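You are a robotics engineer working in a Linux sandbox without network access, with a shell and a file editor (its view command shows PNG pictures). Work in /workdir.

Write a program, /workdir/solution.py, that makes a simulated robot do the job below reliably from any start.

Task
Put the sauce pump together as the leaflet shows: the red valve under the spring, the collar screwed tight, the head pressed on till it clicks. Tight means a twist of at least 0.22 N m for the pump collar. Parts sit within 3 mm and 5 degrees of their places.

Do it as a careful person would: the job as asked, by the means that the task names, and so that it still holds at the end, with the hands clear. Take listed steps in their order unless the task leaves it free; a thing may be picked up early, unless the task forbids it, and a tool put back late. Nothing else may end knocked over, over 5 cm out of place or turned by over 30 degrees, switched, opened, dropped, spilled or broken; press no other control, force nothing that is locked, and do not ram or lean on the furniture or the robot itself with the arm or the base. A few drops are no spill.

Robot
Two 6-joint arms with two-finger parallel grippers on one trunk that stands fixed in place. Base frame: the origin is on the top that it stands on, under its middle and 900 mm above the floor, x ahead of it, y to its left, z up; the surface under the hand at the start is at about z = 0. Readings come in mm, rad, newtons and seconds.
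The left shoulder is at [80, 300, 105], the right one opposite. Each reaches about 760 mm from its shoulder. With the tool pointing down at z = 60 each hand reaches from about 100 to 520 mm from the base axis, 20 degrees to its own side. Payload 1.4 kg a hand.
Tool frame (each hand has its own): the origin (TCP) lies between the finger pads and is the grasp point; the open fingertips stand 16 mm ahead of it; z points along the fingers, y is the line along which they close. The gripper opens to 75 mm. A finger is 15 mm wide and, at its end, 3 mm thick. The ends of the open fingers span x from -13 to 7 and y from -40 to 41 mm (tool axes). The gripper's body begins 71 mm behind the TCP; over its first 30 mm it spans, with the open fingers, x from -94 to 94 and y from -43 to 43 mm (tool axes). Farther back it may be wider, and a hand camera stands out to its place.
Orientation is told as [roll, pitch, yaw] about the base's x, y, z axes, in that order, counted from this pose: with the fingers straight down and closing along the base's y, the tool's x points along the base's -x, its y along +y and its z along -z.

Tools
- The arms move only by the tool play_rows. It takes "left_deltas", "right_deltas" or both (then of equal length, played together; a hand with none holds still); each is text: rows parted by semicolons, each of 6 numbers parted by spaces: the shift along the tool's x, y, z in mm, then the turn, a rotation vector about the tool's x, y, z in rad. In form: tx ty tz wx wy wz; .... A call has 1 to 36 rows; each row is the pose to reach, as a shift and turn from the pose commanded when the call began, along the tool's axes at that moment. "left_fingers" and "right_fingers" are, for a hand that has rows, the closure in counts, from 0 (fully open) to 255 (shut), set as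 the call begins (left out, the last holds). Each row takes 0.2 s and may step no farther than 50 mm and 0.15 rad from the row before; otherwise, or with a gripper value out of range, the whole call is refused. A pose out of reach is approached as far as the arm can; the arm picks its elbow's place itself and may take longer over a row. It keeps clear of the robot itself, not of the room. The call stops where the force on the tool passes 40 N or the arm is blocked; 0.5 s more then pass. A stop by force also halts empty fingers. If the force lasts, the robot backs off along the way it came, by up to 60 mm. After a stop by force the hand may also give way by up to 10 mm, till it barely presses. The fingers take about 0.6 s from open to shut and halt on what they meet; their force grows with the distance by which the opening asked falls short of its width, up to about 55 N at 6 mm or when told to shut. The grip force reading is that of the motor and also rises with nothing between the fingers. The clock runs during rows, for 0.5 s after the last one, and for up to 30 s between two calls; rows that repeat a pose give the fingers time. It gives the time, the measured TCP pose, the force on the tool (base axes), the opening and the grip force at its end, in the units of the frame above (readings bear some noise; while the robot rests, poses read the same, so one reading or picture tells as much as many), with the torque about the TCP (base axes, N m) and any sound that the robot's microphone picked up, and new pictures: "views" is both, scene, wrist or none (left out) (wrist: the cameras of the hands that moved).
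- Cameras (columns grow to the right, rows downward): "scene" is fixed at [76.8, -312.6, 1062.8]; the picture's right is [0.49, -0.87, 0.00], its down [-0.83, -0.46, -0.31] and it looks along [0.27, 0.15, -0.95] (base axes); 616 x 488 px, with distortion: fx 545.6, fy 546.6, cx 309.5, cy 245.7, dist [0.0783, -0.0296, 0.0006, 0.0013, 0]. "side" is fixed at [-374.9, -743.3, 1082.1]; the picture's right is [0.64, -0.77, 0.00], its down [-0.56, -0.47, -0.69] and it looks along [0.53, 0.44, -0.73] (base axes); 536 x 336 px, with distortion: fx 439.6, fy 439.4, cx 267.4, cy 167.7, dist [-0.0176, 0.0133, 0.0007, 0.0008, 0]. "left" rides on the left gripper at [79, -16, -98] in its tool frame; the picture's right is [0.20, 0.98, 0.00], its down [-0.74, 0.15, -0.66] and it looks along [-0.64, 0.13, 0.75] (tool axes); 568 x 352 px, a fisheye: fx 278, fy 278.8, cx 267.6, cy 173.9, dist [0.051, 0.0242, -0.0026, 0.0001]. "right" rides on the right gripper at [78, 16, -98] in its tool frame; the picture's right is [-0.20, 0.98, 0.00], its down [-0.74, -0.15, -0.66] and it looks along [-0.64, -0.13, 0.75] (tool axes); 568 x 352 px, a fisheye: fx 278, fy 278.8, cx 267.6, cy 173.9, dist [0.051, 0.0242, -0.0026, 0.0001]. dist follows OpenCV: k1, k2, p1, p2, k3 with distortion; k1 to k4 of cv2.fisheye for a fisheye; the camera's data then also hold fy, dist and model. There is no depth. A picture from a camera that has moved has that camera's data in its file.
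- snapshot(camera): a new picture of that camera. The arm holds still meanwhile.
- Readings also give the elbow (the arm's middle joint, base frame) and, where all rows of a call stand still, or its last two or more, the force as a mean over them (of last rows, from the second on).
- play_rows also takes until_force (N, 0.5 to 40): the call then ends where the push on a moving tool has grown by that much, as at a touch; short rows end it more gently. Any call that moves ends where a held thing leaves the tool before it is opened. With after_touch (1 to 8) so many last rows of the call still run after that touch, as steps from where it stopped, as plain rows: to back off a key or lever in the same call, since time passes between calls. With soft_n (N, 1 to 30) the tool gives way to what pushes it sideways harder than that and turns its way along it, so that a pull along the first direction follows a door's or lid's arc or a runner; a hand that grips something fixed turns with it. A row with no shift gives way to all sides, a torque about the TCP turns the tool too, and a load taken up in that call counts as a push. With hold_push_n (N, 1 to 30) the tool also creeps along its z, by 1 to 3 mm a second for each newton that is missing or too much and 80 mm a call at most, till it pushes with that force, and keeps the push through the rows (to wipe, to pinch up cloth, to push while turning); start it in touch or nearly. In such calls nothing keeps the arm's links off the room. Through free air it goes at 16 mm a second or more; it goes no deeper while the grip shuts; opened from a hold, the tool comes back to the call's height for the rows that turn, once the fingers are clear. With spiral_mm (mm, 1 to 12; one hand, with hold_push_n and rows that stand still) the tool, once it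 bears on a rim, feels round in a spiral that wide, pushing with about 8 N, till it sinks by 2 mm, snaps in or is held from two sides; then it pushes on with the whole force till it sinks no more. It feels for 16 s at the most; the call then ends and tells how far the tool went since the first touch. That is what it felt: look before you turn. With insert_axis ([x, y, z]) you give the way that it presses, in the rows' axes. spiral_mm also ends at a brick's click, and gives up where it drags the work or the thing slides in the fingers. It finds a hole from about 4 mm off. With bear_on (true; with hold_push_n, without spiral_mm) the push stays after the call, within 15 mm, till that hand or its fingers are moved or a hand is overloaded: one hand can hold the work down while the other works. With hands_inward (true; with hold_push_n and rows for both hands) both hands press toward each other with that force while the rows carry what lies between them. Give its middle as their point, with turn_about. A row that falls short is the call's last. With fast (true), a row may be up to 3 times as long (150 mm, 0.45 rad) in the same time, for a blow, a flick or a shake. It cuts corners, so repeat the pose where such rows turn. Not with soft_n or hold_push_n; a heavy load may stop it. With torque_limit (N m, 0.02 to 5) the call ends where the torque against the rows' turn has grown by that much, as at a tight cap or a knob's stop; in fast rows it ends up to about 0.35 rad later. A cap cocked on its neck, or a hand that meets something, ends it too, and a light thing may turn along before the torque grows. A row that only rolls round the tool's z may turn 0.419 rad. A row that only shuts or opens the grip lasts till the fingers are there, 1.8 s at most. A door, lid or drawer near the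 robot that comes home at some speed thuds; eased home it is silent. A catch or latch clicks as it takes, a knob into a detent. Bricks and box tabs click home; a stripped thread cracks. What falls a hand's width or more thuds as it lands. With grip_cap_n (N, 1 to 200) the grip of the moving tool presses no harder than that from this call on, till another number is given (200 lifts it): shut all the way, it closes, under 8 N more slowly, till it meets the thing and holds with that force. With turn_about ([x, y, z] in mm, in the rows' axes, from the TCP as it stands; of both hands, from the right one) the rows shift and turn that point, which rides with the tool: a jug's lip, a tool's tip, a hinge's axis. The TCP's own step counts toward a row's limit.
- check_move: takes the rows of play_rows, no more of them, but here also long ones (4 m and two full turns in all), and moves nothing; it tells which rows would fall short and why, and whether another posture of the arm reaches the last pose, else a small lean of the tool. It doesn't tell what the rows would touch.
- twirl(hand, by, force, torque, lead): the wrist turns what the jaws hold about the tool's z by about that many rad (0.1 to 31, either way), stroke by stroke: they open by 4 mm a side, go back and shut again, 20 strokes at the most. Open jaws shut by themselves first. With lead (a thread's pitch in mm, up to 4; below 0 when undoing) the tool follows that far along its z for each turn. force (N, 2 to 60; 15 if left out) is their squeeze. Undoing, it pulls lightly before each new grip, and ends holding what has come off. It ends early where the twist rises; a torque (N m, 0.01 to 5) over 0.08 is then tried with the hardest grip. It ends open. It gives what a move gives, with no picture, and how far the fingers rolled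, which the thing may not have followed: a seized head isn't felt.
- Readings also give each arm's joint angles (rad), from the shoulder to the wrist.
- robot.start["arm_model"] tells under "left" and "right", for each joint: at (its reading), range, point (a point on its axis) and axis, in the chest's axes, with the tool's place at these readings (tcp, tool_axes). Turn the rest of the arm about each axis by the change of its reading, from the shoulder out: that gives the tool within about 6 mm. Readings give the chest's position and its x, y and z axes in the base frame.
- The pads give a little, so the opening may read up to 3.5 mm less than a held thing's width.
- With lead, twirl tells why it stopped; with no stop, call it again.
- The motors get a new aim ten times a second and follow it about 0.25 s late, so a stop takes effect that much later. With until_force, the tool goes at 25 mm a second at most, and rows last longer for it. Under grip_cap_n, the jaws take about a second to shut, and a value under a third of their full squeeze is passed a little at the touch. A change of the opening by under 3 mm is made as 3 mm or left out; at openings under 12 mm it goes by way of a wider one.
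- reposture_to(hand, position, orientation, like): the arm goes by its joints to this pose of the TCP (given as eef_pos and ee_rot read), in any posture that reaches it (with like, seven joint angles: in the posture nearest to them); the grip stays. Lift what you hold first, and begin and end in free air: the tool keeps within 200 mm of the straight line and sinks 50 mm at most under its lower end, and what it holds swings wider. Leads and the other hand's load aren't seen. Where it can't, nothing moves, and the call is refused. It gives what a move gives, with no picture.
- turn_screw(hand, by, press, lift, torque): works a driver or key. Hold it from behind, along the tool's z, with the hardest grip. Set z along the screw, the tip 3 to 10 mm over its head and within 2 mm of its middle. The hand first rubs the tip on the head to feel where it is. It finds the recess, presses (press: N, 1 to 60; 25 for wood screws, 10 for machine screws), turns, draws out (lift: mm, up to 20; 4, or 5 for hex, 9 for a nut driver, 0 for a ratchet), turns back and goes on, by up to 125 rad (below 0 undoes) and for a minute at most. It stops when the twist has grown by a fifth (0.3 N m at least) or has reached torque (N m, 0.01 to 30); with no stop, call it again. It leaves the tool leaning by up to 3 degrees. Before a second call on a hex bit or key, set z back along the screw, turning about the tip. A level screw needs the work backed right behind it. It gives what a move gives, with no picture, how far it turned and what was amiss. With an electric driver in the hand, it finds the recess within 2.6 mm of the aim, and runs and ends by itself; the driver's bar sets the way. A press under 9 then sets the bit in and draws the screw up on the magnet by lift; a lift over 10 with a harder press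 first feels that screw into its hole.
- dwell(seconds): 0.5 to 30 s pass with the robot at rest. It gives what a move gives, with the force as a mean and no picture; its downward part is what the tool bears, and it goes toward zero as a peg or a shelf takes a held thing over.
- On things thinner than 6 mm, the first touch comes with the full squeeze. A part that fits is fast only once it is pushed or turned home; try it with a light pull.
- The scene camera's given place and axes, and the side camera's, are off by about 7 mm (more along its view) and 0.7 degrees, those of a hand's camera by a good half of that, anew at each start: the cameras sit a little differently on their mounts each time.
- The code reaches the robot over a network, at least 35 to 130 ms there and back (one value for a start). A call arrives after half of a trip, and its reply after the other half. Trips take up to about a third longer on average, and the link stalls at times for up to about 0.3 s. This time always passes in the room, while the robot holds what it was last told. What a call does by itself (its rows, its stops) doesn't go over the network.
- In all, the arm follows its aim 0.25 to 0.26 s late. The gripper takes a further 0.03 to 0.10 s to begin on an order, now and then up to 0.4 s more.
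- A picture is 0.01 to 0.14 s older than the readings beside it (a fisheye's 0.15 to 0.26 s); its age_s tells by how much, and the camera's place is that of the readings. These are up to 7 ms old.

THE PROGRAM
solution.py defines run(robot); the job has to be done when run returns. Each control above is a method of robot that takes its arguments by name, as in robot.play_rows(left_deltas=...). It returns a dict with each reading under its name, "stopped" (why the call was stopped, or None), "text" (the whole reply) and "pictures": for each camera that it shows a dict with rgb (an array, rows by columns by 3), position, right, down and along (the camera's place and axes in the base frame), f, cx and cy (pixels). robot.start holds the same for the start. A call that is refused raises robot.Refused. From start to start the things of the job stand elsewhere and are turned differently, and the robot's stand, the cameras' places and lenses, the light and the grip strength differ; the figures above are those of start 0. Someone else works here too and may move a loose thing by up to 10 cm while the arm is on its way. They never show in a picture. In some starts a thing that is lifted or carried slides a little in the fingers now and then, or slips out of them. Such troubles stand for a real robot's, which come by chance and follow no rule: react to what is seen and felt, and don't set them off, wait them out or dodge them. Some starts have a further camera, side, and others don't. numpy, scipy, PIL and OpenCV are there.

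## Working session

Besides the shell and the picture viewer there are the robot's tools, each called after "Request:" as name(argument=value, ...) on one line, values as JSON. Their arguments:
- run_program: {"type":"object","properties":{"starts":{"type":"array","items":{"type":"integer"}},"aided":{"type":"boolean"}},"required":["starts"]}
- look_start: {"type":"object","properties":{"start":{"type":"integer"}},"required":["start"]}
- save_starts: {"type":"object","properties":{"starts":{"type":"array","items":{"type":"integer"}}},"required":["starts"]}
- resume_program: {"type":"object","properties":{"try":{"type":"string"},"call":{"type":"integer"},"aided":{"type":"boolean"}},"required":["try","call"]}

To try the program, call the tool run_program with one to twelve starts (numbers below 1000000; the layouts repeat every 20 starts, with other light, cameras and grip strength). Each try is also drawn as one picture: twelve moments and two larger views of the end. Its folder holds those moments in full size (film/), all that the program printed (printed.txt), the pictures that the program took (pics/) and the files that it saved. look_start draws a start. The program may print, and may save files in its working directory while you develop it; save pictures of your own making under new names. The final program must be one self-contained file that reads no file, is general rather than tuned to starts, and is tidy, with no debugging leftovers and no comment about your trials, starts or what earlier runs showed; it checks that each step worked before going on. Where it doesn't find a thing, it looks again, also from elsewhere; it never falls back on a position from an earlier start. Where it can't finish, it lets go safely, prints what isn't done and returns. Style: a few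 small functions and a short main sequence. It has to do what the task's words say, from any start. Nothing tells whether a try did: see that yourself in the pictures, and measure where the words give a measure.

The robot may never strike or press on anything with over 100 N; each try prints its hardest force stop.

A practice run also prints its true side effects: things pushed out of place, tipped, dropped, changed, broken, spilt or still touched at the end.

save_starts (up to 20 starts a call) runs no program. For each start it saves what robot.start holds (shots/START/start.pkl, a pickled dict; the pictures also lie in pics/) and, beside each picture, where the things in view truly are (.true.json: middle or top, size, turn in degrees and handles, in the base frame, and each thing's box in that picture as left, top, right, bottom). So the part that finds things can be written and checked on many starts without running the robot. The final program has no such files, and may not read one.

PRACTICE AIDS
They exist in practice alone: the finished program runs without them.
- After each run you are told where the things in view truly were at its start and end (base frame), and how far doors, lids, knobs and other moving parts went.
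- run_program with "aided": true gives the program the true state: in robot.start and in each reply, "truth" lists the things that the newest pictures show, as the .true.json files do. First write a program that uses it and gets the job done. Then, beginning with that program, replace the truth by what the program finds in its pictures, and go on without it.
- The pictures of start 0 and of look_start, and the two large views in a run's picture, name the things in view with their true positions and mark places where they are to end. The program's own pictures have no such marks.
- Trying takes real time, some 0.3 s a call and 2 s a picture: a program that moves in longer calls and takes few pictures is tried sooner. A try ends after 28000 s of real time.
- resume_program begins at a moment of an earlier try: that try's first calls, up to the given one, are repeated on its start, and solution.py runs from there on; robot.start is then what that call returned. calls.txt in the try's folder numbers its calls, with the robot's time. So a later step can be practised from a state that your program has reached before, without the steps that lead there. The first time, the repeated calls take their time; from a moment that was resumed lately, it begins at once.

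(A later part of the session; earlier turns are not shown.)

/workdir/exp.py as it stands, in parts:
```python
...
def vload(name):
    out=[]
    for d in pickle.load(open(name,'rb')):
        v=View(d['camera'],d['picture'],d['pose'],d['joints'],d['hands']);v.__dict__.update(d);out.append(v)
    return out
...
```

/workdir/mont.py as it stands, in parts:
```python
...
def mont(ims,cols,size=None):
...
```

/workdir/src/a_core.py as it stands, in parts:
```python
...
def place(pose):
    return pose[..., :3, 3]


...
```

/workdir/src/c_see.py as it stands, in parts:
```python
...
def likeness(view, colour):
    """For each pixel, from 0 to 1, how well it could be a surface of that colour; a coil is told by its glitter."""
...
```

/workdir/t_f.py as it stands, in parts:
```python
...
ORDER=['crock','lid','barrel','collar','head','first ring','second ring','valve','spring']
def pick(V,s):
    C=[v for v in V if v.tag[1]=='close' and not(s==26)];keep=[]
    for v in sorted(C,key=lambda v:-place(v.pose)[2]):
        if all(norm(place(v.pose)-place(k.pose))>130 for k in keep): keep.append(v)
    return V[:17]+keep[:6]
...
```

Request:
run_program(starts=[40,41,42,43,44,45,46,47,48,49], aided=true)

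```text
start 40: the program ran to its end; ended at 122 s after 52 calls; force stops 0; side effects: none; picture: runs/030_start40/film.png
truly, at the start (base frame, mm): sauce crock middle [231.0, -177.0, 62.0], turned 142.0 degrees; crock lid middle [196.0, 52.0, 25.0], turned -110.0 degrees; pump barrel middle [390.0, -32.0, 60.0], turned -131.0 degrees; foot valve middle [451.0, 67.0, 8.0], turned -56.0 degrees; return spring middle [399.0, -411.0, 35.0], turned 125.0 degrees; pump plunger middle [360.0, -295.0, 60.0], turned -90.0 degrees; portion ring middle [378.0, -461.0, 18.0], turned -32.0 degrees; portion ring middle [328.0, -412.0, 18.0], turned -130.0 degrees; pump collar middle [408.0, -189.0, 25.0], turned 128.0 degrees; pump head middle [181.0, -395.0, 24.0], turned -146.0 degrees; cup of grounds middle [320.0, 330.0, 33.0], turned -90.0 degrees; roasted bean jar middle [360.0, 200.0, 50.0], turned -90.0 degrees; print key middle [543.0, -310.0, 79.0], slid to -0.0 (shut 0.0, open 3.0); label printer middle [560.0, -270.0, 51.0], turned -90.0 degrees; pump drying board middle [285.0, -170.0, 14.0], turned -90.0 degrees; label printer cover middle [611.0, -270.0, 91.0], turned to -0.0 degrees (shut 0.0, open 95.0)
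truly, at the end (base frame, mm): sauce crock middle [231.0, -177.0, 62.0], turned 142.0 degrees; crock lid middle [196.0, 52.0, 25.0], turned -110.0 degrees; pump barrel middle [390.0, -32.0, 60.0], turned -131.0 degrees; foot valve middle [451.0, 67.0, 8.0], turned -56.0 degrees; return spring middle [399.0, -411.0, 35.0], turned 125.0 degrees; pump plunger middle [360.0, -295.0, 60.0], turned -90.0 degrees; portion ring middle [378.0, -461.0, 18.0], turned -32.0 degrees; portion ring middle [328.0, -412.0, 18.0], turned -130.0 degrees; pump collar middle [408.0, -189.0, 25.0], turned 128.0 degrees; pump head middle [181.0, -395.0, 24.0], turned -146.0 degrees; teal t-shirt middle [48.0, 584.0, 32.0], its own corners (two of the hem, then the upper outer ends) [[-31.0, 579.0, 1.0], [41.0, 589.0, 1.0], [98.0, 486.0, 1.0], [-7.0, 661.0, 1.0]], the middle of its top edge [132.0, 562.0, 5.0], 20% lying open; bench brush middle [200.0, 520.0, 7.0], turned -82.0 degrees; sample pouch middle [270.0, -680.0, 6.0]; probe thermometer middle [199.0, 293.0, 9.0], turned -100.0 degrees; new lot bean jar middle [370.0, 580.0, 50.0], turned -90.0 degrees; sample pouch middle [270.0, -795.0, 6.0]
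truly, parts that move: print key slides from 0 (shut) to 3 (open) mm: -0 at the start, -0 to -0 on the way, -0 at the end; label printer cover turns from 0 (shut) to 95 (open) degrees: -0 at the start, -0 to -0 on the way, -0 at the end; grinder crank turns from 0 (shut) to 360 (open) degrees: -0 at the start, -0 to -0 on the way, -0 at the end
7 52 cpu 12 1 [-1.78  1.52]

start 41: the program ran to its end; ended at 125 s after 53 calls; force stops 0; side effects: none; picture: runs/030_start41/film.png
truly, at the start (base frame, mm): sauce crock middle [310.0, -70.0, 62.0], turned -90.0 degrees; crock lid middle [277.0, 113.0, 25.0], turned -86.0 degrees; pump barrel middle [453.0, 190.0, 60.0], turned 104.0 degrees; foot valve middle [323.0, 203.0, 20.0], turned 2.0 degrees; return spring middle [409.0, -47.0, 35.0], turned 174.0 degrees; pump plunger middle [410.0, -195.0, 60.0], turned -90.0 degrees; portion ring middle [213.0, -163.0, 18.0], turned 48.0 degrees; portion ring middle [327.0, -393.0, 12.0], turned -178.0 degrees; pump collar middle [295.0, -227.0, 25.0], turned 14.0 degrees; pump head middle [445.0, -368.0, 24.0], turned 44.0 degrees; roasted bean jar middle [410.0, 300.0, 50.0], turned -90.0 degrees; cup of grounds middle [370.0, 430.0, 33.0], turned -90.0 degrees; print key middle [593.0, -210.0, 79.0], slid to -0.0 (shut 0.0, open 3.0); probe thermometer middle [249.0, 393.0, 9.0], turned -100.0 degrees; sauce pump leaflet middle [603.0, 157.0, 133.0], turned -87.0 degrees; pump drying board middle [335.0, -70.0, 14.0], turned -90.0 degrees
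truly, at the end (base frame, mm): sauce crock middle [310.0, -70.0, 62.0], turned -90.0 degrees; crock lid middle [277.0, 113.0, 25.0], turned -86.0 degrees; pump barrel middle [453.0, 190.0, 60.0], turned 104.0 degrees; foot valve middle [323.0, 203.0, 20.0], turned 2.0 degrees; return spring middle [409.0, -47.0, 35.0], turned 174.0 degrees; pump plunger middle [410.0, -195.0, 60.0], turned -90.0 degrees; portion ring middle [213.0, -163.0, 18.0], turned 48.0 degrees; portion ring middle [327.0, -393.0, 12.0], turned -178.0 degrees; pump collar middle [295.0, -227.0, 25.0], turned 14.0 degrees; pump head middle [445.0, -368.0, 24.0], turned 44.0 degrees; teal t-shirt middle [98.0, 684.0, 32.0], its own corners (two of the hem, then the upper outer ends) [[19.0, 679.0, 1.0], [91.0, 689.0, 1.0], [148.0, 586.0, 1.0], [43.0, 761.0, 1.0]], the middle of its top edge [182.0, 662.0, 5.0], 20% lying open; bench brush middle [250.0, 620.0, 7.0], turned -82.0 degrees; sample pouch middle [320.0, -580.0, 6.0]; probe thermometer middle [249.0, 393.0, 9.0], turned -100.0 degrees; sample pouch middle [320.0, -695.0, 6.0]; cup of grounds middle [370.0, 430.0, 33.0], turned -90.0 degrees
truly, parts that move: print key slides from 0 (shut) to 3 (open) mm: -0 at the start, -0 to -0 on the way, -0 at the end; label printer cover turns from 0 (shut) to 95 (open) degrees: -0 at the start, -0 to -0 on the way, -0 at the end; sealer jaw turns from -24 (shut) to 0 (open) degrees: -24 at the start, -24 to -24 on the way, -24 at the end; grinder crank turns from 0 (shut) to 360 (open) degrees: -0 at the start, -0 to -0 on the way, -0 at the end
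7 53 cpu 10 1 [1.29 0.16]

start 42: the program ran to its end; ended at 120 s after 52 calls; force stops 0; side effects: none; picture: runs/030_start42/film.png
truly, at the start (base frame, mm): sauce crock middle [236.0, 4.0, 62.0], turned -17.0 degrees; crock lid middle [217.0, 285.0, 25.0], turned -119.0 degrees; pump barrel middle [343.0, 290.0, 60.0], turned 28.0 degrees; foot valve middle [413.0, 249.0, 20.0], turned 77.0 degrees; return spring middle [433.0, -102.0, 35.0], turned -26.0 degrees; pump plunger middle [387.0, -110.0, 60.0], turned -90.0 degrees; portion ring middle [344.0, -66.0, 18.0], turned 148.0 degrees; portion ring middle [456.0, 117.0, 12.0], turned -89.0 degrees; pump collar middle [223.0, -131.0, 25.0], turned 99.0 degrees; pump head middle [415.0, -4.0, 24.0], turned -142.0 degrees; roasted bean jar middle [410.0, 400.0, 50.0], turned -90.0 degrees; sauce pump leaflet middle [605.0, 282.0, 133.0], turned -87.0 degrees; sample pouch middle [320.0, -480.0, 6.0]; cup of grounds middle [370.0, 530.0, 33.0], turned -90.0 degrees; sealer jaw middle [640.0, -401.0, 160.0], turned to -24.0 degrees (shut -24.0, open 0.0); print key middle [593.0, -110.0, 79.0], slid to -0.0 (shut 0.0, open 3.0)
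truly, at the end (base frame, mm): sauce crock middle [236.0, 4.0, 62.0], turned -17.0 degrees; crock lid middle [217.0, 285.0, 25.0], turned -119.0 degrees; pump barrel middle [343.0, 290.0, 60.0], turned 28.0 degrees; foot valve middle [413.0, 249.0, 20.0], turned 77.0 degrees; return spring middle [433.0, -102.0, 35.0], turned -26.0 degrees; pump plunger middle [387.0, -110.0, 60.0], turned -90.0 degrees; portion ring middle [344.0, -66.0, 18.0], turned 148.0 degrees; portion ring middle [456.0, 117.0, 12.0], turned -89.0 degrees; pump collar middle [223.0, -131.0, 25.0], turned 99.0 degrees; pump head middle [415.0, -4.0, 24.0], turned -142.0 degrees; teal t-shirt middle [98.0, 784.0, 32.0], its own corners (two of the hem, then the upper outer ends) [[19.0, 779.0, 1.0], [91.0, 789.0, 1.0], [148.0, 686.0, 1.0], [43.0, 861.0, 1.0]], the middle of its top edge [182.0, 762.0, 5.0], 20% lying open; probe thermometer middle [249.0, 493.0, 9.0], turned -100.0 degrees; bench brush middle [250.0, 720.0, 7.0], turned -82.0 degrees; sample pouch middle [320.0, -595.0, 6.0]; sample pouch middle [320.0, -480.0, 6.0]; cup of grounds middle [370.0, 530.0, 33.0], turned -90.0 degrees
truly, parts that move: sealer jaw turns from -24 (shut) to 0 (open) degrees: -24 at the start, -24 to -24 on the way, -24 at the end; print key slides from 0 (shut) to 3 (open) mm: -0 at the start, -0 to -0 on the way, -0 at the end; label printer cover turns from 0 (shut) to 95 (open) degrees: -0 at the start, -0 to -0 on the way, -0 at the end
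7 52 cpu 12 0 [-0.73 -0.09]

start 43: the program ran to its end; ended at 128 s after 52 calls; force stops 0; side effects: none; picture: runs/030_start43/film.png
truly, at the start (base frame, mm): sauce crock middle [343.0, -122.0, 62.0], turned -19.0 degrees; crock lid middle [272.0, 42.0, 25.0], turned -8.0 degrees; pump barrel middle [311.0, 169.0, 60.0], turned 29.0 degrees; foot valve middle [432.0, 126.0, 20.0], turned -26.0 degrees; return spring middle [490.0, -329.0, 9.0], turned -91.0 degrees; pump plunger middle [410.0, -245.0, 60.0], turned -90.0 degrees; portion ring middle [214.0, -335.0, 18.0], turned -76.0 degrees; portion ring middle [436.0, -412.0, 18.0], turned 86.0 degrees; pump collar middle [210.0, -222.0, 25.0], turned -177.0 degrees; pump head middle [300.0, -365.0, 24.0], turned -92.0 degrees; roasted bean jar middle [410.0, 250.0, 50.0], turned -90.0 degrees; cup of grounds middle [370.0, 380.0, 33.0], turned -90.0 degrees; print key middle [593.0, -260.0, 79.0], slid to -0.0 (shut 0.0, open 3.0); probe thermometer middle [249.0, 343.0, 9.0], turned -100.0 degrees; pump drying board middle [335.0, -120.0, 14.0], turned -90.0 degrees; label printer middle [610.0, -220.0, 51.0], turned -90.0 degrees
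truly, at the end (base frame, mm): sauce crock middle [343.0, -122.0, 62.0], turned -19.0 degrees; crock lid middle [272.0, 42.0, 25.0], turned -8.0 degrees; pump barrel middle [311.0, 169.0, 60.0], turned 29.0 degrees; foot valve middle [432.0, 126.0, 20.0], turned -26.0 degrees; return spring middle [490.0, -329.0, 9.0], turned -91.0 degrees; pump plunger middle [410.0, -245.0, 60.0], turned -90.0 degrees; portion ring middle [214.0, -335.0, 18.0], turned -76.0 degrees; portion ring middle [436.0, -412.0, 18.0], turned 86.0 degrees; pump collar middle [210.0, -222.0, 25.0], turned -177.0 degrees; pump head middle [300.0, -365.0, 24.0], turned -92.0 degrees; teal t-shirt middle [98.0, 634.0, 32.0], its own corners (two of the hem, then the upper outer ends) [[19.0, 629.0, 1.0], [91.0, 639.0, 1.0], [148.0, 536.0, 1.0], [43.0, 711.0, 1.0]], the middle of its top edge [182.0, 612.0, 5.0], 20% lying open; bench brush middle [250.0, 570.0, 7.0], turned -82.0 degrees; probe thermometer middle [249.0, 343.0, 9.0], turned -100.0 degrees; sample pouch middle [320.0, -630.0, 6.0]; cup of grounds middle [370.0, 380.0, 33.0], turned -90.0 degrees; sample pouch middle [320.0, -745.0, 6.0]
truly, parts that move: print key slides from 0 (shut) to 3 (open) mm: -0 at the start, -0 to -0 on the way, -0 at the end; label printer cover turns from 0 (shut) to 95 (open) degrees: -0 at the start, -0 to -0 on the way, -0 at the end; grinder crank turns from 0 (shut) to 360 (open) degrees: -0 at the start, -0 to -0 on the way, -0 at the end
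7 52 cpu 12 1 [-0.03 -0.81]

start 44: the program ran to its end; ended at 125 s after 52 calls; force stops 0; side effects: none; picture: runs/030_start44/film.png
truly, at the start (base frame, mm): sauce crock middle [274.0, -208.0, 62.0], turned -117.0 degrees; crock lid middle [236.0, 59.0, 25.0], turned 16.0 degrees; pump barrel middle [499.0, 118.0, 33.0], turned -104.0 degrees; foot valve middle [345.0, -25.0, 20.0], turned 112.0 degrees; return spring middle [432.0, -296.0, 35.0], turned 152.0 degrees; pump plunger middle [405.0, -256.0, 60.0], turned -89.0 degrees; portion ring middle [394.0, -433.0, 18.0], turned 128.0 degrees; portion ring middle [418.0, -217.0, 18.0], turned -79.0 degrees; pump collar middle [424.0, -71.0, 25.0], turned 60.0 degrees; pump head middle [283.0, -368.0, 24.0], turned -173.0 degrees; roasted bean jar middle [410.0, 250.0, 50.0], turned -90.0 degrees; cup of grounds middle [370.0, 380.0, 33.0], turned -90.0 degrees; print key middle [593.0, -260.0, 79.0], slid to -0.0 (shut 0.0, open 3.0); probe thermometer middle [249.0, 343.0, 9.0], turned -100.0 degrees; pump drying board middle [328.0, -132.0, 14.0], turned -89.0 degrees; label printer middle [610.0, -220.0, 51.0], turned -90.0 degrees
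truly, at the end (base frame, mm): sauce crock middle [274.0, -208.0, 62.0], turned -117.0 degrees; crock lid middle [236.0, 59.0, 25.0], turned 16.0 degrees; pump barrel middle [499.0, 118.0, 33.0], turned -104.0 degrees; foot valve middle [345.0, -25.0, 20.0], turned 112.0 degrees; return spring middle [432.0, -296.0, 35.0], turned 152.0 degrees; pump plunger middle [405.0, -256.0, 60.0], turned -89.0 degrees; portion ring middle [394.0, -433.0, 18.0], turned 128.0 degrees; portion ring middle [418.0, -217.0, 18.0], turned -79.0 degrees; pump collar middle [424.0, -71.0, 25.0], turned 60.0 degrees; pump head middle [283.0, -368.0, 24.0], turned -173.0 degrees; teal t-shirt middle [98.0, 634.0, 32.0], its own corners (two of the hem, then the upper outer ends) [[19.0, 629.0, 1.0], [91.0, 639.0, 1.0], [148.0, 536.0, 1.0], [43.0, 711.0, 1.0]], the middle of its top edge [182.0, 612.0, 5.0], 20% lying open; bench brush middle [250.0, 570.0, 7.0], turned -82.0 degrees; probe thermometer middle [249.0, 343.0, 9.0], turned -100.0 degrees; sample pouch middle [320.0, -630.0, 6.0]; sample pouch middle [320.0, -745.0, 6.0]; cup of grounds middle [370.0, 380.0, 33.0], turned -90.0 degrees
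truly, parts that move: print key slides from 0 (shut) to 3 (open) mm: -0 at the start, -0 to -0 on the way, -0 at the end; label printer cover turns from 0 (shut) to 95 (open) degrees: -0 at the start, -0 to -0 on the way, -0 at the end; grinder crank turns from 0 (shut) to 360 (open) degrees: -0 at the start, -0 to -0 on the way, -0 at the end
7 52 cpu 11 1 [-0.49 -1.27]

start 45: the program ran to its end; ended at 118 s after 52 calls; force stops 0; side effects: none; picture: runs/030_start45/film.png
truly, at the start (base frame, mm): sauce crock middle [351.0, -259.0, 62.0], turned 98.0 degrees; crock lid middle [260.0, -6.0, 25.0], turned 177.0 degrees; pump barrel middle [421.0, 13.0, 60.0], turned 70.0 degrees; foot valve middle [404.0, -157.0, 20.0], turned 112.0 degrees; return spring middle [387.0, -417.0, 35.0], turned 109.0 degrees; pump plunger middle [406.0, -350.0, 60.0], turned -92.0 degrees; portion ring middle [202.0, -389.0, 18.0], turned -78.0 degrees; portion ring middle [407.0, -522.0, 18.0], turned 159.0 degrees; pump collar middle [229.0, -332.0, 25.0], turned -103.0 degrees; pump head middle [469.0, -348.0, 22.0], turned -24.0 degrees; roasted bean jar middle [410.0, 150.0, 50.0], turned -90.0 degrees; cup of grounds middle [370.0, 280.0, 33.0], turned -90.0 degrees; probe thermometer middle [249.0, 243.0, 9.0], turned -100.0 degrees; sample pouch middle [320.0, -730.0, 6.0]; grinder crank middle [570.0, 451.0, 159.0], turned to -0.0 degrees (shut 0.0, open 360.0); bench brush middle [250.0, 470.0, 7.0], turned -82.0 degrees
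truly, at the end (base frame, mm): sauce crock middle [351.0, -259.0, 62.0], turned 98.0 degrees; crock lid middle [260.0, -6.0, 25.0], turned 177.0 degrees; pump barrel middle [421.0, 13.0, 60.0], turned 70.0 degrees; foot valve middle [404.0, -157.0, 20.0], turned 112.0 degrees; return spring middle [387.0, -417.0, 35.0], turned 109.0 degrees; pump plunger middle [406.0, -350.0, 60.0], turned -92.0 degrees; portion ring middle [202.0, -389.0, 18.0], turned -78.0 degrees; portion ring middle [407.0, -522.0, 18.0], turned 159.0 degrees; pump collar middle [229.0, -332.0, 25.0], turned -103.0 degrees; pump head middle [469.0, -348.0, 22.0], turned -24.0 degrees; teal t-shirt middle [98.0, 534.0, 32.0], its own corners (two of the hem, then the upper outer ends) [[19.0, 529.0, 1.0], [91.0, 539.0, 1.0], [148.0, 436.0, 1.0], [43.0, 611.0, 1.0]], the middle of its top edge [182.0, 512.0, 5.0], 20% lying open; bench brush middle [250.0, 470.0, 7.0], turned -82.0 degrees; probe thermometer middle [249.0, 243.0, 9.0], turned -100.0 degrees; sample pouch middle [320.0, -730.0, 6.0]; new lot bean jar middle [420.0, 530.0, 50.0], turned -90.0 degrees
truly, parts that move: grinder crank turns from 0 (shut) to 360 (open) degrees: -0 at the start, -0 to -0 on the way, -0 at the end; print key slides from 0 (shut) to 3 (open) mm: -0 at the start, -0 to -0 on the way, -0 at the end; label printer cover turns from 0 (shut) to 95 (open) degrees: -0 at the start, -0 to -0 on the way, -0 at the end
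7 52 cpu 8 1 [-2.5 -1.6]

start 46: the program ran to its end; ended at 125 s after 53 calls; force stops 0; side effects: none; picture: runs/030_start46/film.png
truly, at the start (base frame, mm): sauce crock middle [395.0, -165.0, 62.0], turned 13.0 degrees; crock lid middle [288.0, -9.0, 25.0], turned 91.0 degrees; pump barrel middle [386.0, -1.0, 60.0], turned -67.0 degrees; foot valve middle [451.0, -43.0, 20.0], turned 90.0 degrees; return spring middle [243.0, -307.0, 35.0], turned 166.0 degrees; pump plunger middle [410.0, -295.0, 60.0], turned -90.0 degrees; portion ring middle [457.0, -352.0, 18.0], turned -88.0 degrees; portion ring middle [235.0, -369.0, 18.0], turned 18.0 degrees; pump collar middle [300.0, -355.0, 25.0], turned 33.0 degrees; pump head middle [305.0, -457.0, 24.0], turned 10.0 degrees; cup of grounds middle [370.0, 330.0, 33.0], turned -90.0 degrees; roasted bean jar middle [410.0, 200.0, 50.0], turned -90.0 degrees; pump drying board middle [335.0, -170.0, 14.0], turned -90.0 degrees; probe thermometer middle [249.0, 293.0, 9.0], turned -100.0 degrees; print key middle [593.0, -310.0, 79.0], slid to -0.0 (shut 0.0, open 3.0); label printer middle [610.0, -270.0, 51.0], turned -90.0 degrees
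truly, at the end (base frame, mm): sauce crock middle [395.0, -165.0, 62.0], turned 13.0 degrees; crock lid middle [288.0, -9.0, 25.0], turned 91.0 degrees; pump barrel middle [386.0, -1.0, 60.0], turned -67.0 degrees; foot valve middle [451.0, -43.0, 20.0], turned 90.0 degrees; return spring middle [243.0, -307.0, 35.0], turned 166.0 degrees; pump plunger middle [410.0, -295.0, 60.0], turned -90.0 degrees; portion ring middle [457.0, -352.0, 18.0], turned -88.0 degrees; portion ring middle [235.0, -369.0, 18.0], turned 18.0 degrees; pump collar middle [300.0, -355.0, 25.0], turned 33.0 degrees; pump head middle [305.0, -457.0, 24.0], turned 10.0 degrees; teal t-shirt middle [98.0, 584.0, 32.0], its own corners (two of the hem, then the upper outer ends) [[19.0, 579.0, 1.0], [91.0, 589.0, 1.0], [148.0, 486.0, 1.0], [43.0, 661.0, 1.0]], the middle of its top edge [182.0, 562.0, 5.0], 20% lying open; bench brush middle [250.0, 520.0, 7.0], turned -82.0 degrees; sample pouch middle [320.0, -680.0, 6.0]; probe thermometer middle [249.0, 293.0, 9.0], turned -100.0 degrees; new lot bean jar middle [420.0, 580.0, 50.0], turned -90.0 degrees; sample pouch middle [320.0, -795.0, 6.0]
truly, parts that move: print key slides from 0 (shut) to 3 (open) mm: -0 at the start, -0 to -0 on the way, -0 at the end; label printer cover turns from 0 (shut) to 95 (open) degrees: -0 at the start, -0 to -0 on the way, -0 at the end; grinder crank turns from 0 (shut) to 360 (open) degrees: -0 at the start, -0 to -0 on the way, -0 at the end
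7 53 cpu 12 1 [ 1.26 -1.07]

start 47: the program ran to its end; ended at 122 s after 52 calls; force stops 0; side effects: none; picture: runs/030_start47/film.png
truly, at the start (base frame, mm): sauce crock middle [323.0, 20.0, 62.0], turned -90.0 degrees; crock lid middle [251.0, 263.0, 25.0], turned 145.0 degrees; pump barrel middle [463.0, 196.0, 60.0], turned -16.0 degrees; foot valve middle [334.0, 129.0, 20.0], turned -157.0 degrees; return spring middle [473.0, -107.0, 35.0], turned -180.0 degrees; pump plunger middle [423.0, -105.0, 60.0], turned -90.0 degrees; portion ring middle [426.0, 66.0, 18.0], turned 39.0 degrees; portion ring middle [336.0, -233.0, 18.0], turned 171.0 degrees; pump collar middle [209.0, -90.0, 22.0], turned 98.0 degrees; pump head middle [254.0, -199.0, 24.0], turned -95.0 degrees; roasted bean jar middle [410.0, 400.0, 50.0], turned -90.0 degrees; sauce pump leaflet middle [610.0, 231.0, 133.0], turned -90.0 degrees; sample pouch middle [320.0, -480.0, 6.0]; cup of grounds middle [370.0, 530.0, 33.0], turned -90.0 degrees; sealer jaw middle [640.0, -401.0, 160.0], turned to -24.0 degrees (shut -24.0, open 0.0); print key middle [593.0, -110.0, 79.0], slid to -0.0 (shut 0.0, open 3.0)
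truly, at the end (base frame, mm): sauce crock middle [323.0, 20.0, 62.0], turned -90.0 degrees; crock lid middle [251.0, 263.0, 25.0], turned 145.0 degrees; pump barrel middle [463.0, 196.0, 60.0], turned -16.0 degrees; foot valve middle [334.0, 129.0, 20.0], turned -157.0 degrees; return spring middle [473.0, -107.0, 35.0], turned -180.0 degrees; pump plunger middle [423.0, -105.0, 60.0], turned -90.0 degrees; portion ring middle [426.0, 66.0, 18.0], turned 39.0 degrees; portion ring middle [336.0, -233.0, 18.0], turned 171.0 degrees; pump collar middle [209.0, -90.0, 22.0], turned 98.0 degrees; pump head middle [254.0, -199.0, 24.0], turned -95.0 degrees; probe thermometer middle [249.0, 493.0, 9.0], turned -100.0 degrees; teal t-shirt middle [98.0, 784.0, 32.0], its own corners (two of the hem, then the upper outer ends) [[19.0, 779.0, 1.0], [91.0, 789.0, 1.0], [148.0, 686.0, 1.0], [43.0, 861.0, 1.0]], the middle of its top edge [182.0, 762.0, 5.0], 20% lying open; bench brush middle [250.0, 720.0, 7.0], turned -82.0 degrees; sample pouch middle [320.0, -595.0, 6.0]; cup of grounds middle [370.0, 530.0, 33.0], turned -90.0 degrees; sample pouch middle [320.0, -480.0, 6.0]
truly, parts that move: sealer jaw turns from -24 (shut) to 0 (open) degrees: -24 at the start, -24 to -24 on the way, -24 at the end; print key slides from 0 (shut) to 3 (open) mm: -0 at the start, -0 to -0 on the way, -0 at the end; sealer timer dial turns from 0 (shut) to 100 (open) degrees: 0 at the start, 0 to 0 on the way, 0 at the end; label printer cover turns from 0 (shut) to 95 (open) degrees: -0 at the start, -0 to -0 on the way, -0 at the end
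7 52 cpu 13 1 [-0.42 -1.17]

start 48: the program ran to its end; ended at 124 s after 52 calls; force stops 0; side effects: none; picture: runs/030_start48/film.png
truly, at the start (base frame, mm): sauce crock middle [318.0, -240.0, 62.0], turned 165.0 degrees; crock lid middle [240.0, 18.0, 25.0], turned 147.0 degrees; pump barrel middle [515.0, -235.0, 16.0], turned -111.0 degrees; foot valve middle [382.0, -143.0, 20.0], turned 10.0 degrees; return spring middle [245.0, -358.0, 35.0], turned 2.0 degrees; pump plunger middle [410.0, -345.0, 60.0], turned -90.0 degrees; portion ring middle [419.0, -279.0, 18.0], turned -107.0 degrees; portion ring middle [482.0, -516.0, 12.0], turned -82.0 degrees; pump collar middle [361.0, -490.0, 25.0], turned -154.0 degrees; pump head middle [285.0, -461.0, 24.0], turned -172.0 degrees; roasted bean jar middle [410.0, 150.0, 50.0], turned -90.0 degrees; cup of grounds middle [370.0, 280.0, 33.0], turned -90.0 degrees; probe thermometer middle [249.0, 243.0, 9.0], turned -100.0 degrees; sample pouch middle [320.0, -730.0, 6.0]; grinder crank middle [570.0, 451.0, 159.0], turned to -0.0 degrees (shut 0.0, open 360.0); bench brush middle [250.0, 470.0, 7.0], turned -82.0 degrees
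truly, at the end (base frame, mm): sauce crock middle [318.0, -240.0, 62.0], turned 165.0 degrees; crock lid middle [240.0, 18.0, 25.0], turned 147.0 degrees; pump barrel middle [515.0, -235.0, 16.0], turned -111.0 degrees; foot valve middle [382.0, -143.0, 20.0], turned 10.0 degrees; return spring middle [245.0, -358.0, 35.0], turned 2.0 degrees; pump plunger middle [410.0, -345.0, 60.0], turned -90.0 degrees; portion ring middle [419.0, -279.0, 18.0], turned -107.0 degrees; portion ring middle [482.0, -516.0, 12.0], turned -82.0 degrees; pump collar middle [361.0, -490.0, 25.0], turned -154.0 degrees; pump head middle [285.0, -461.0, 24.0], turned -172.0 degrees; teal t-shirt middle [98.0, 534.0, 32.0], its own corners (two of the hem, then the upper outer ends) [[19.0, 529.0, 1.0], [91.0, 539.0, 1.0], [148.0, 436.0, 1.0], [43.0, 611.0, 1.0]], the middle of its top edge [182.0, 512.0, 5.0], 20% lying open; bench brush middle [250.0, 470.0, 7.0], turned -82.0 degrees; sample pouch middle [320.0, -730.0, 6.0]; probe thermometer middle [249.0, 243.0, 9.0], turned -100.0 degrees; new lot bean jar middle [420.0, 530.0, 50.0], turned -90.0 degrees
truly, parts that move: grinder crank turns from 0 (shut) to 360 (open) degrees: -0 at the start, -0 to -0 on the way, -0 at the end; print key slides from 0 (shut) to 3 (open) mm: -0 at the start, -0 to -0 on the way, -0 at the end; label printer cover turns from 0 (shut) to 95 (open) degrees: -0 at the start, -0 to -0 on the way, -0 at the end
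7 52 cpu 11 1 [-0.82 -0.89]

start 49: the program ran to its end; ended at 122 s after 53 calls; force stops 0; side effects: none; picture: runs/030_start49/film.png
truly, at the start (base frame, mm): sauce crock middle [279.0, -126.0, 62.0], turned 98.0 degrees; crock lid middle [210.0, 187.0, 25.0], turned 94.0 degrees; pump barrel middle [500.0, 1.0, 44.0], turned -59.0 degrees; foot valve middle [459.0, 87.0, 20.0], turned 144.0 degrees; return spring middle [428.0, -90.0, 35.0], turned 1.0 degrees; pump plunger middle [410.0, -190.0, 60.0], turned -90.0 degrees; portion ring middle [394.0, -237.0, 18.0], turned 63.0 degrees; portion ring middle [483.0, -261.0, 12.0], turned 87.0 degrees; pump collar middle [456.0, -342.0, 25.0], turned 58.0 degrees; pump head middle [218.0, -276.0, 24.0], turned -146.0 degrees; roasted bean jar middle [410.0, 300.0, 50.0], turned -90.0 degrees; cup of grounds middle [370.0, 430.0, 33.0], turned -90.0 degrees; print key middle [593.0, -210.0, 79.0], slid to -0.0 (shut 0.0, open 3.0); probe thermometer middle [249.0, 393.0, 9.0], turned -100.0 degrees; sauce pump leaflet middle [615.0, 162.0, 133.0], turned -93.0 degrees; pump drying board middle [335.0, -66.0, 14.0], turned -90.0 degrees
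truly, at the end (base frame, mm): sauce crock middle [279.0, -126.0, 62.0], turned 98.0 degrees; crock lid middle [210.0, 187.0, 25.0], turned 94.0 degrees; pump barrel middle [500.0, 1.0, 44.0], turned -59.0 degrees; foot valve middle [459.0, 87.0, 20.0], turned 144.0 degrees; return spring middle [428.0, -90.0, 35.0], turned 1.0 degrees; pump plunger middle [410.0, -190.0, 60.0], turned -90.0 degrees; portion ring middle [394.0, -237.0, 18.0], turned 63.0 degrees; portion ring middle [483.0, -261.0, 12.0], turned 87.0 degrees; pump collar middle [456.0, -342.0, 25.0], turned 58.0 degrees; pump head middle [218.0, -276.0, 24.0], turned -146.0 degrees; teal t-shirt middle [98.0, 684.0, 32.0], its own corners (two of the hem, then the upper outer ends) [[19.0, 679.0, 1.0], [91.0, 689.0, 1.0], [148.0, 586.0, 1.0], [43.0, 761.0, 1.0]], the middle of its top edge [182.0, 662.0, 5.0], 20% lying open; bench brush middle [250.0, 620.0, 7.0], turned -82.0 degrees; probe thermometer middle [249.0, 393.0, 9.0], turned -100.0 degrees; sample pouch middle [320.0, -580.0, 6.0]; sample pouch middle [320.0, -695.0, 6.0]; cup of grounds middle [370.0, 430.0, 33.0], turned -90.0 degrees
truly, parts that move: print key slides from 0 (shut) to 3 (open) mm: -0 at the start, -0 to -0 on the way, -0 at the end; label printer cover turns from 0 (shut) to 95 (open) degrees: -0 at the start, -0 to -0 on the way, -0 at the end; grinder crank turns from 0 (shut) to 360 (open) degrees: -0 at the start, -0 to -0 on the way, -0 at the end; sealer jaw turns from -24 (shut) to 0 (open) degrees: -24 at the start, -24 to -24 on the way, -24 at the end
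7 53 cpu 12 1 [-0.82  0.38]
```

```bash
cd /workdir
cat > t_d.py <<'E'
from exp import *
def load(s):
    d=sorted(glob.glob('runs/*_start%d/b.pkl'%s))[0][:-6];V=vload(d+'/views.pkl');st=pickle.load(open(d+'/b.pkl','rb'));return V,st
E
python - <<'E'
from t_d import *
V,st=load(48)
cv2.imwrite('v/a.png',mont([v.picture['rgb'][::-1,::-1,::-1].copy() for v in V[18:]],3,(500,310)))
for v in V[18:]: print(v.camera,place(v.pose))
E
```

```text
left [203.74 145.98 254.6 ]
left [158.86 -40.66 270.93]
right [ 227.48 -376.27  253.4 ]
right [ 178.01 -280.28  256.87]
right [ 192.41 -197.09  252.5 ]
right [227.81 -70.04 256.34]
```

View /workdir/v/a.png

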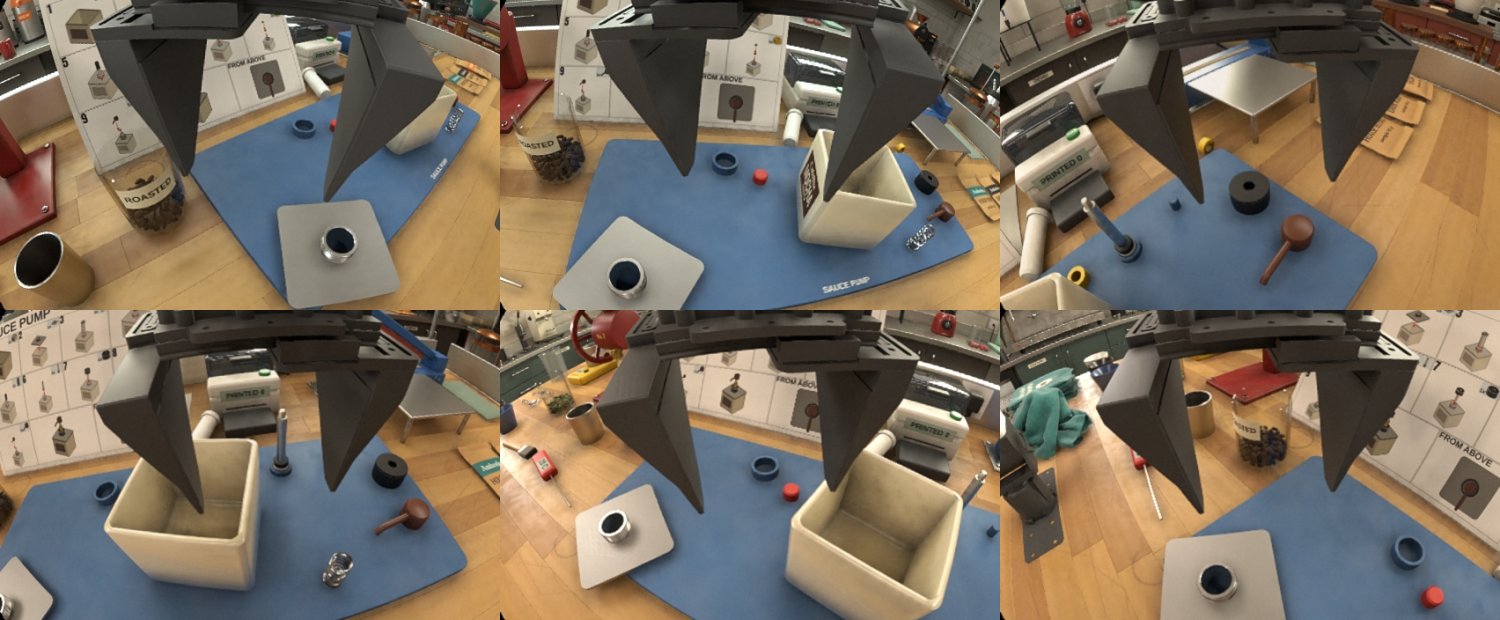

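```bash
cd /workdir; sed -i 's/^def pick(V,s):/def pick(V,s):\n    if s>=40: return V/' t_f.py; time python t_f.py 'range(40,50)'
```

```text
crock score [0.25 0.42 0.55] err med [1.19 0.75 1.46 0.99 0.48] t 1.7
     42 0.25 [317.03 -63.4   18.5 ] 17 16 [((479, -385), 0.6, 0.19), ((510, 177), 0.47, 0.2), ((214, 256), 0.43, 0.2), ((512, 361), 0.37, 0.21), ((507, -62), 0.36, 0.22), ((90, -185), 0.26, 0.22)]
lid score [0.41 0.48 0.58] err med [0.79 0.55 4.13 1.19 0.18] t 3.1
     40 0.41 [2.55 1.36 5.07] 2 -0 
barrel score [0.   0.39 0.51] err med [1.44 0.64 1.59 0.95 0.  ] t 7.2
     42 0.00 [ 176.94 -344.72  -30.18] 86 0 [((343, 283), 0.39, 0.43), ((495, -50), 0.35, 0.45), ((430, -101), 0.34, 0.45), ((495, -78), 0.33, 0.45), ((88, -353), 0.3, 0.45), ((468, -357), 0.26, 0.45)]
     44 0.40 [ 0.83  0.65 -0.92] 1 16 
     48 0.00 [-186.08   36.43   10.8 ] 1 4 [((246, -357), 0.42, 0.1), ((530, -356), 0.41, 0.19), ((467, -620), 0.35, 0.19), ((531, -620), 0.35, 0.25), ((322, -176), 0.33, 0.3), ((214, -241), 0.32, 0.3)]
     49 0.47 [1.31 0.13 0.05] 2 -31 
collar score [0.24 0.38 0.52] err med [0.56 1.33 0.4  3.97 0.  ] t 5.0
     40 0.29 [-328.14  -27.31   -0.24] 93 0 [((65, 228), 0.46, 0.23), ((411, -197), 0.43, 0.35), ((480, -17), 0.43, 0.35), ((75, -207), 0.41, 0.35), ((454, -273), 0.4, 0.35), ((369, 183), 0.39, 0.35)]
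     45 0.46 [-0.46  3.05  4.91] 4 0 
     47 0.24 [ 1.46  1.48 -0.23] 54 0 
head score [0.36 0.45 0.65] err med [0.53 0.82 1.69 4.29 0.96] t 3.0
     40 0.45 [-2.   -0.76 -1.76] 11 2 
     44 0.45 [-0.57  0.98  0.75] 9 -1 
     45 0.37 [ 1.4  -0.23 -2.75] -6 8 
first ring score [0.42 0.52 0.59] err med [0.84 0.89 1.79 4.13 0.  ] t 2.3
     40 0.50 [-0.21 -1.02 -1.22] 8 0 
     46 0.42 [ 1.27 -1.96  0.69] 8 0 
     48 0.45 [ 1.68  0.89 -0.37] 9 0 
second ring score [0.36 0.42 0.57] err med [0.48 0.76 1.01 4.78 0.  ] t 1.6
     42 0.42 [0.34 0.2  1.12] -17 18 
     46 0.41 [ 0.62 -0.22  0.72] 11 0 
     47 0.53 [ 2.14 -0.82 -1.19] 8 0 
     49 0.36 [-1.79 -1.14  1.9 ] -10 29 
valve score [0.62 0.68 0.76] err med [0.93 0.49 0.91 0.86 0.  ] t 1.4
     40 0.64 [ 1.8  -0.73  0.05] 9 0 
spring score [0.26 0.54 0.68] err med [1.43 0.66 2.07 1.94 0.  ] t 2.5
     40 0.26 [-31.64 -39.58 -24.72] 1 0 [((361, -448), 0.44, 0.27), ((411, -189), 0.41, 0.27), ((159, -167), 0.33, 0.29), ((440, 62), 0.21, 0.29), ((385, 206), 0.21, 0.29), ((370, -372), 0.19, 0.29)]
     43 0.55 [-56.2  -81.23  -3.81] -79 -81 [((422, -404), 0.48, 0.48), ((502, -332), 0.33, 0.48), ((214, -120), 0.3, 0.48), ((214, -148), 0.26, 0.48), ((478, -332), 0.26, 0.48), ((383, 255), 0.21, 0.48)]
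     46 0.52 [ 1.41 -5.23 -2.68] 9 0 
     48 0.60 [ 3.16 -3.04 -8.37] 4 0 
real	2m24.588s
user	4m39.273s
sys	0m1.126s
```

```bash
cd /workdir; python - <<'E'
from t_d import *
ims=[]
for s,k,cs in((42,20,('cream','white')),(40,21,('black','coil')),(48,21,('white','coil'))):
    V,st=load(s);v=V[k]
    ims.append(v.picture['rgb'][::-1,::-1,::-1].copy())
    for c in cs: ims.append(cv2.cvtColor((likeness(v,c)[::-1,::-1]*255).astype(np.uint8),cv2.COLOR_GRAY2BGR))
cv2.imwrite('v/a.png',mont(ims,3,(450,279)))
E
```

```text
(no output)
```

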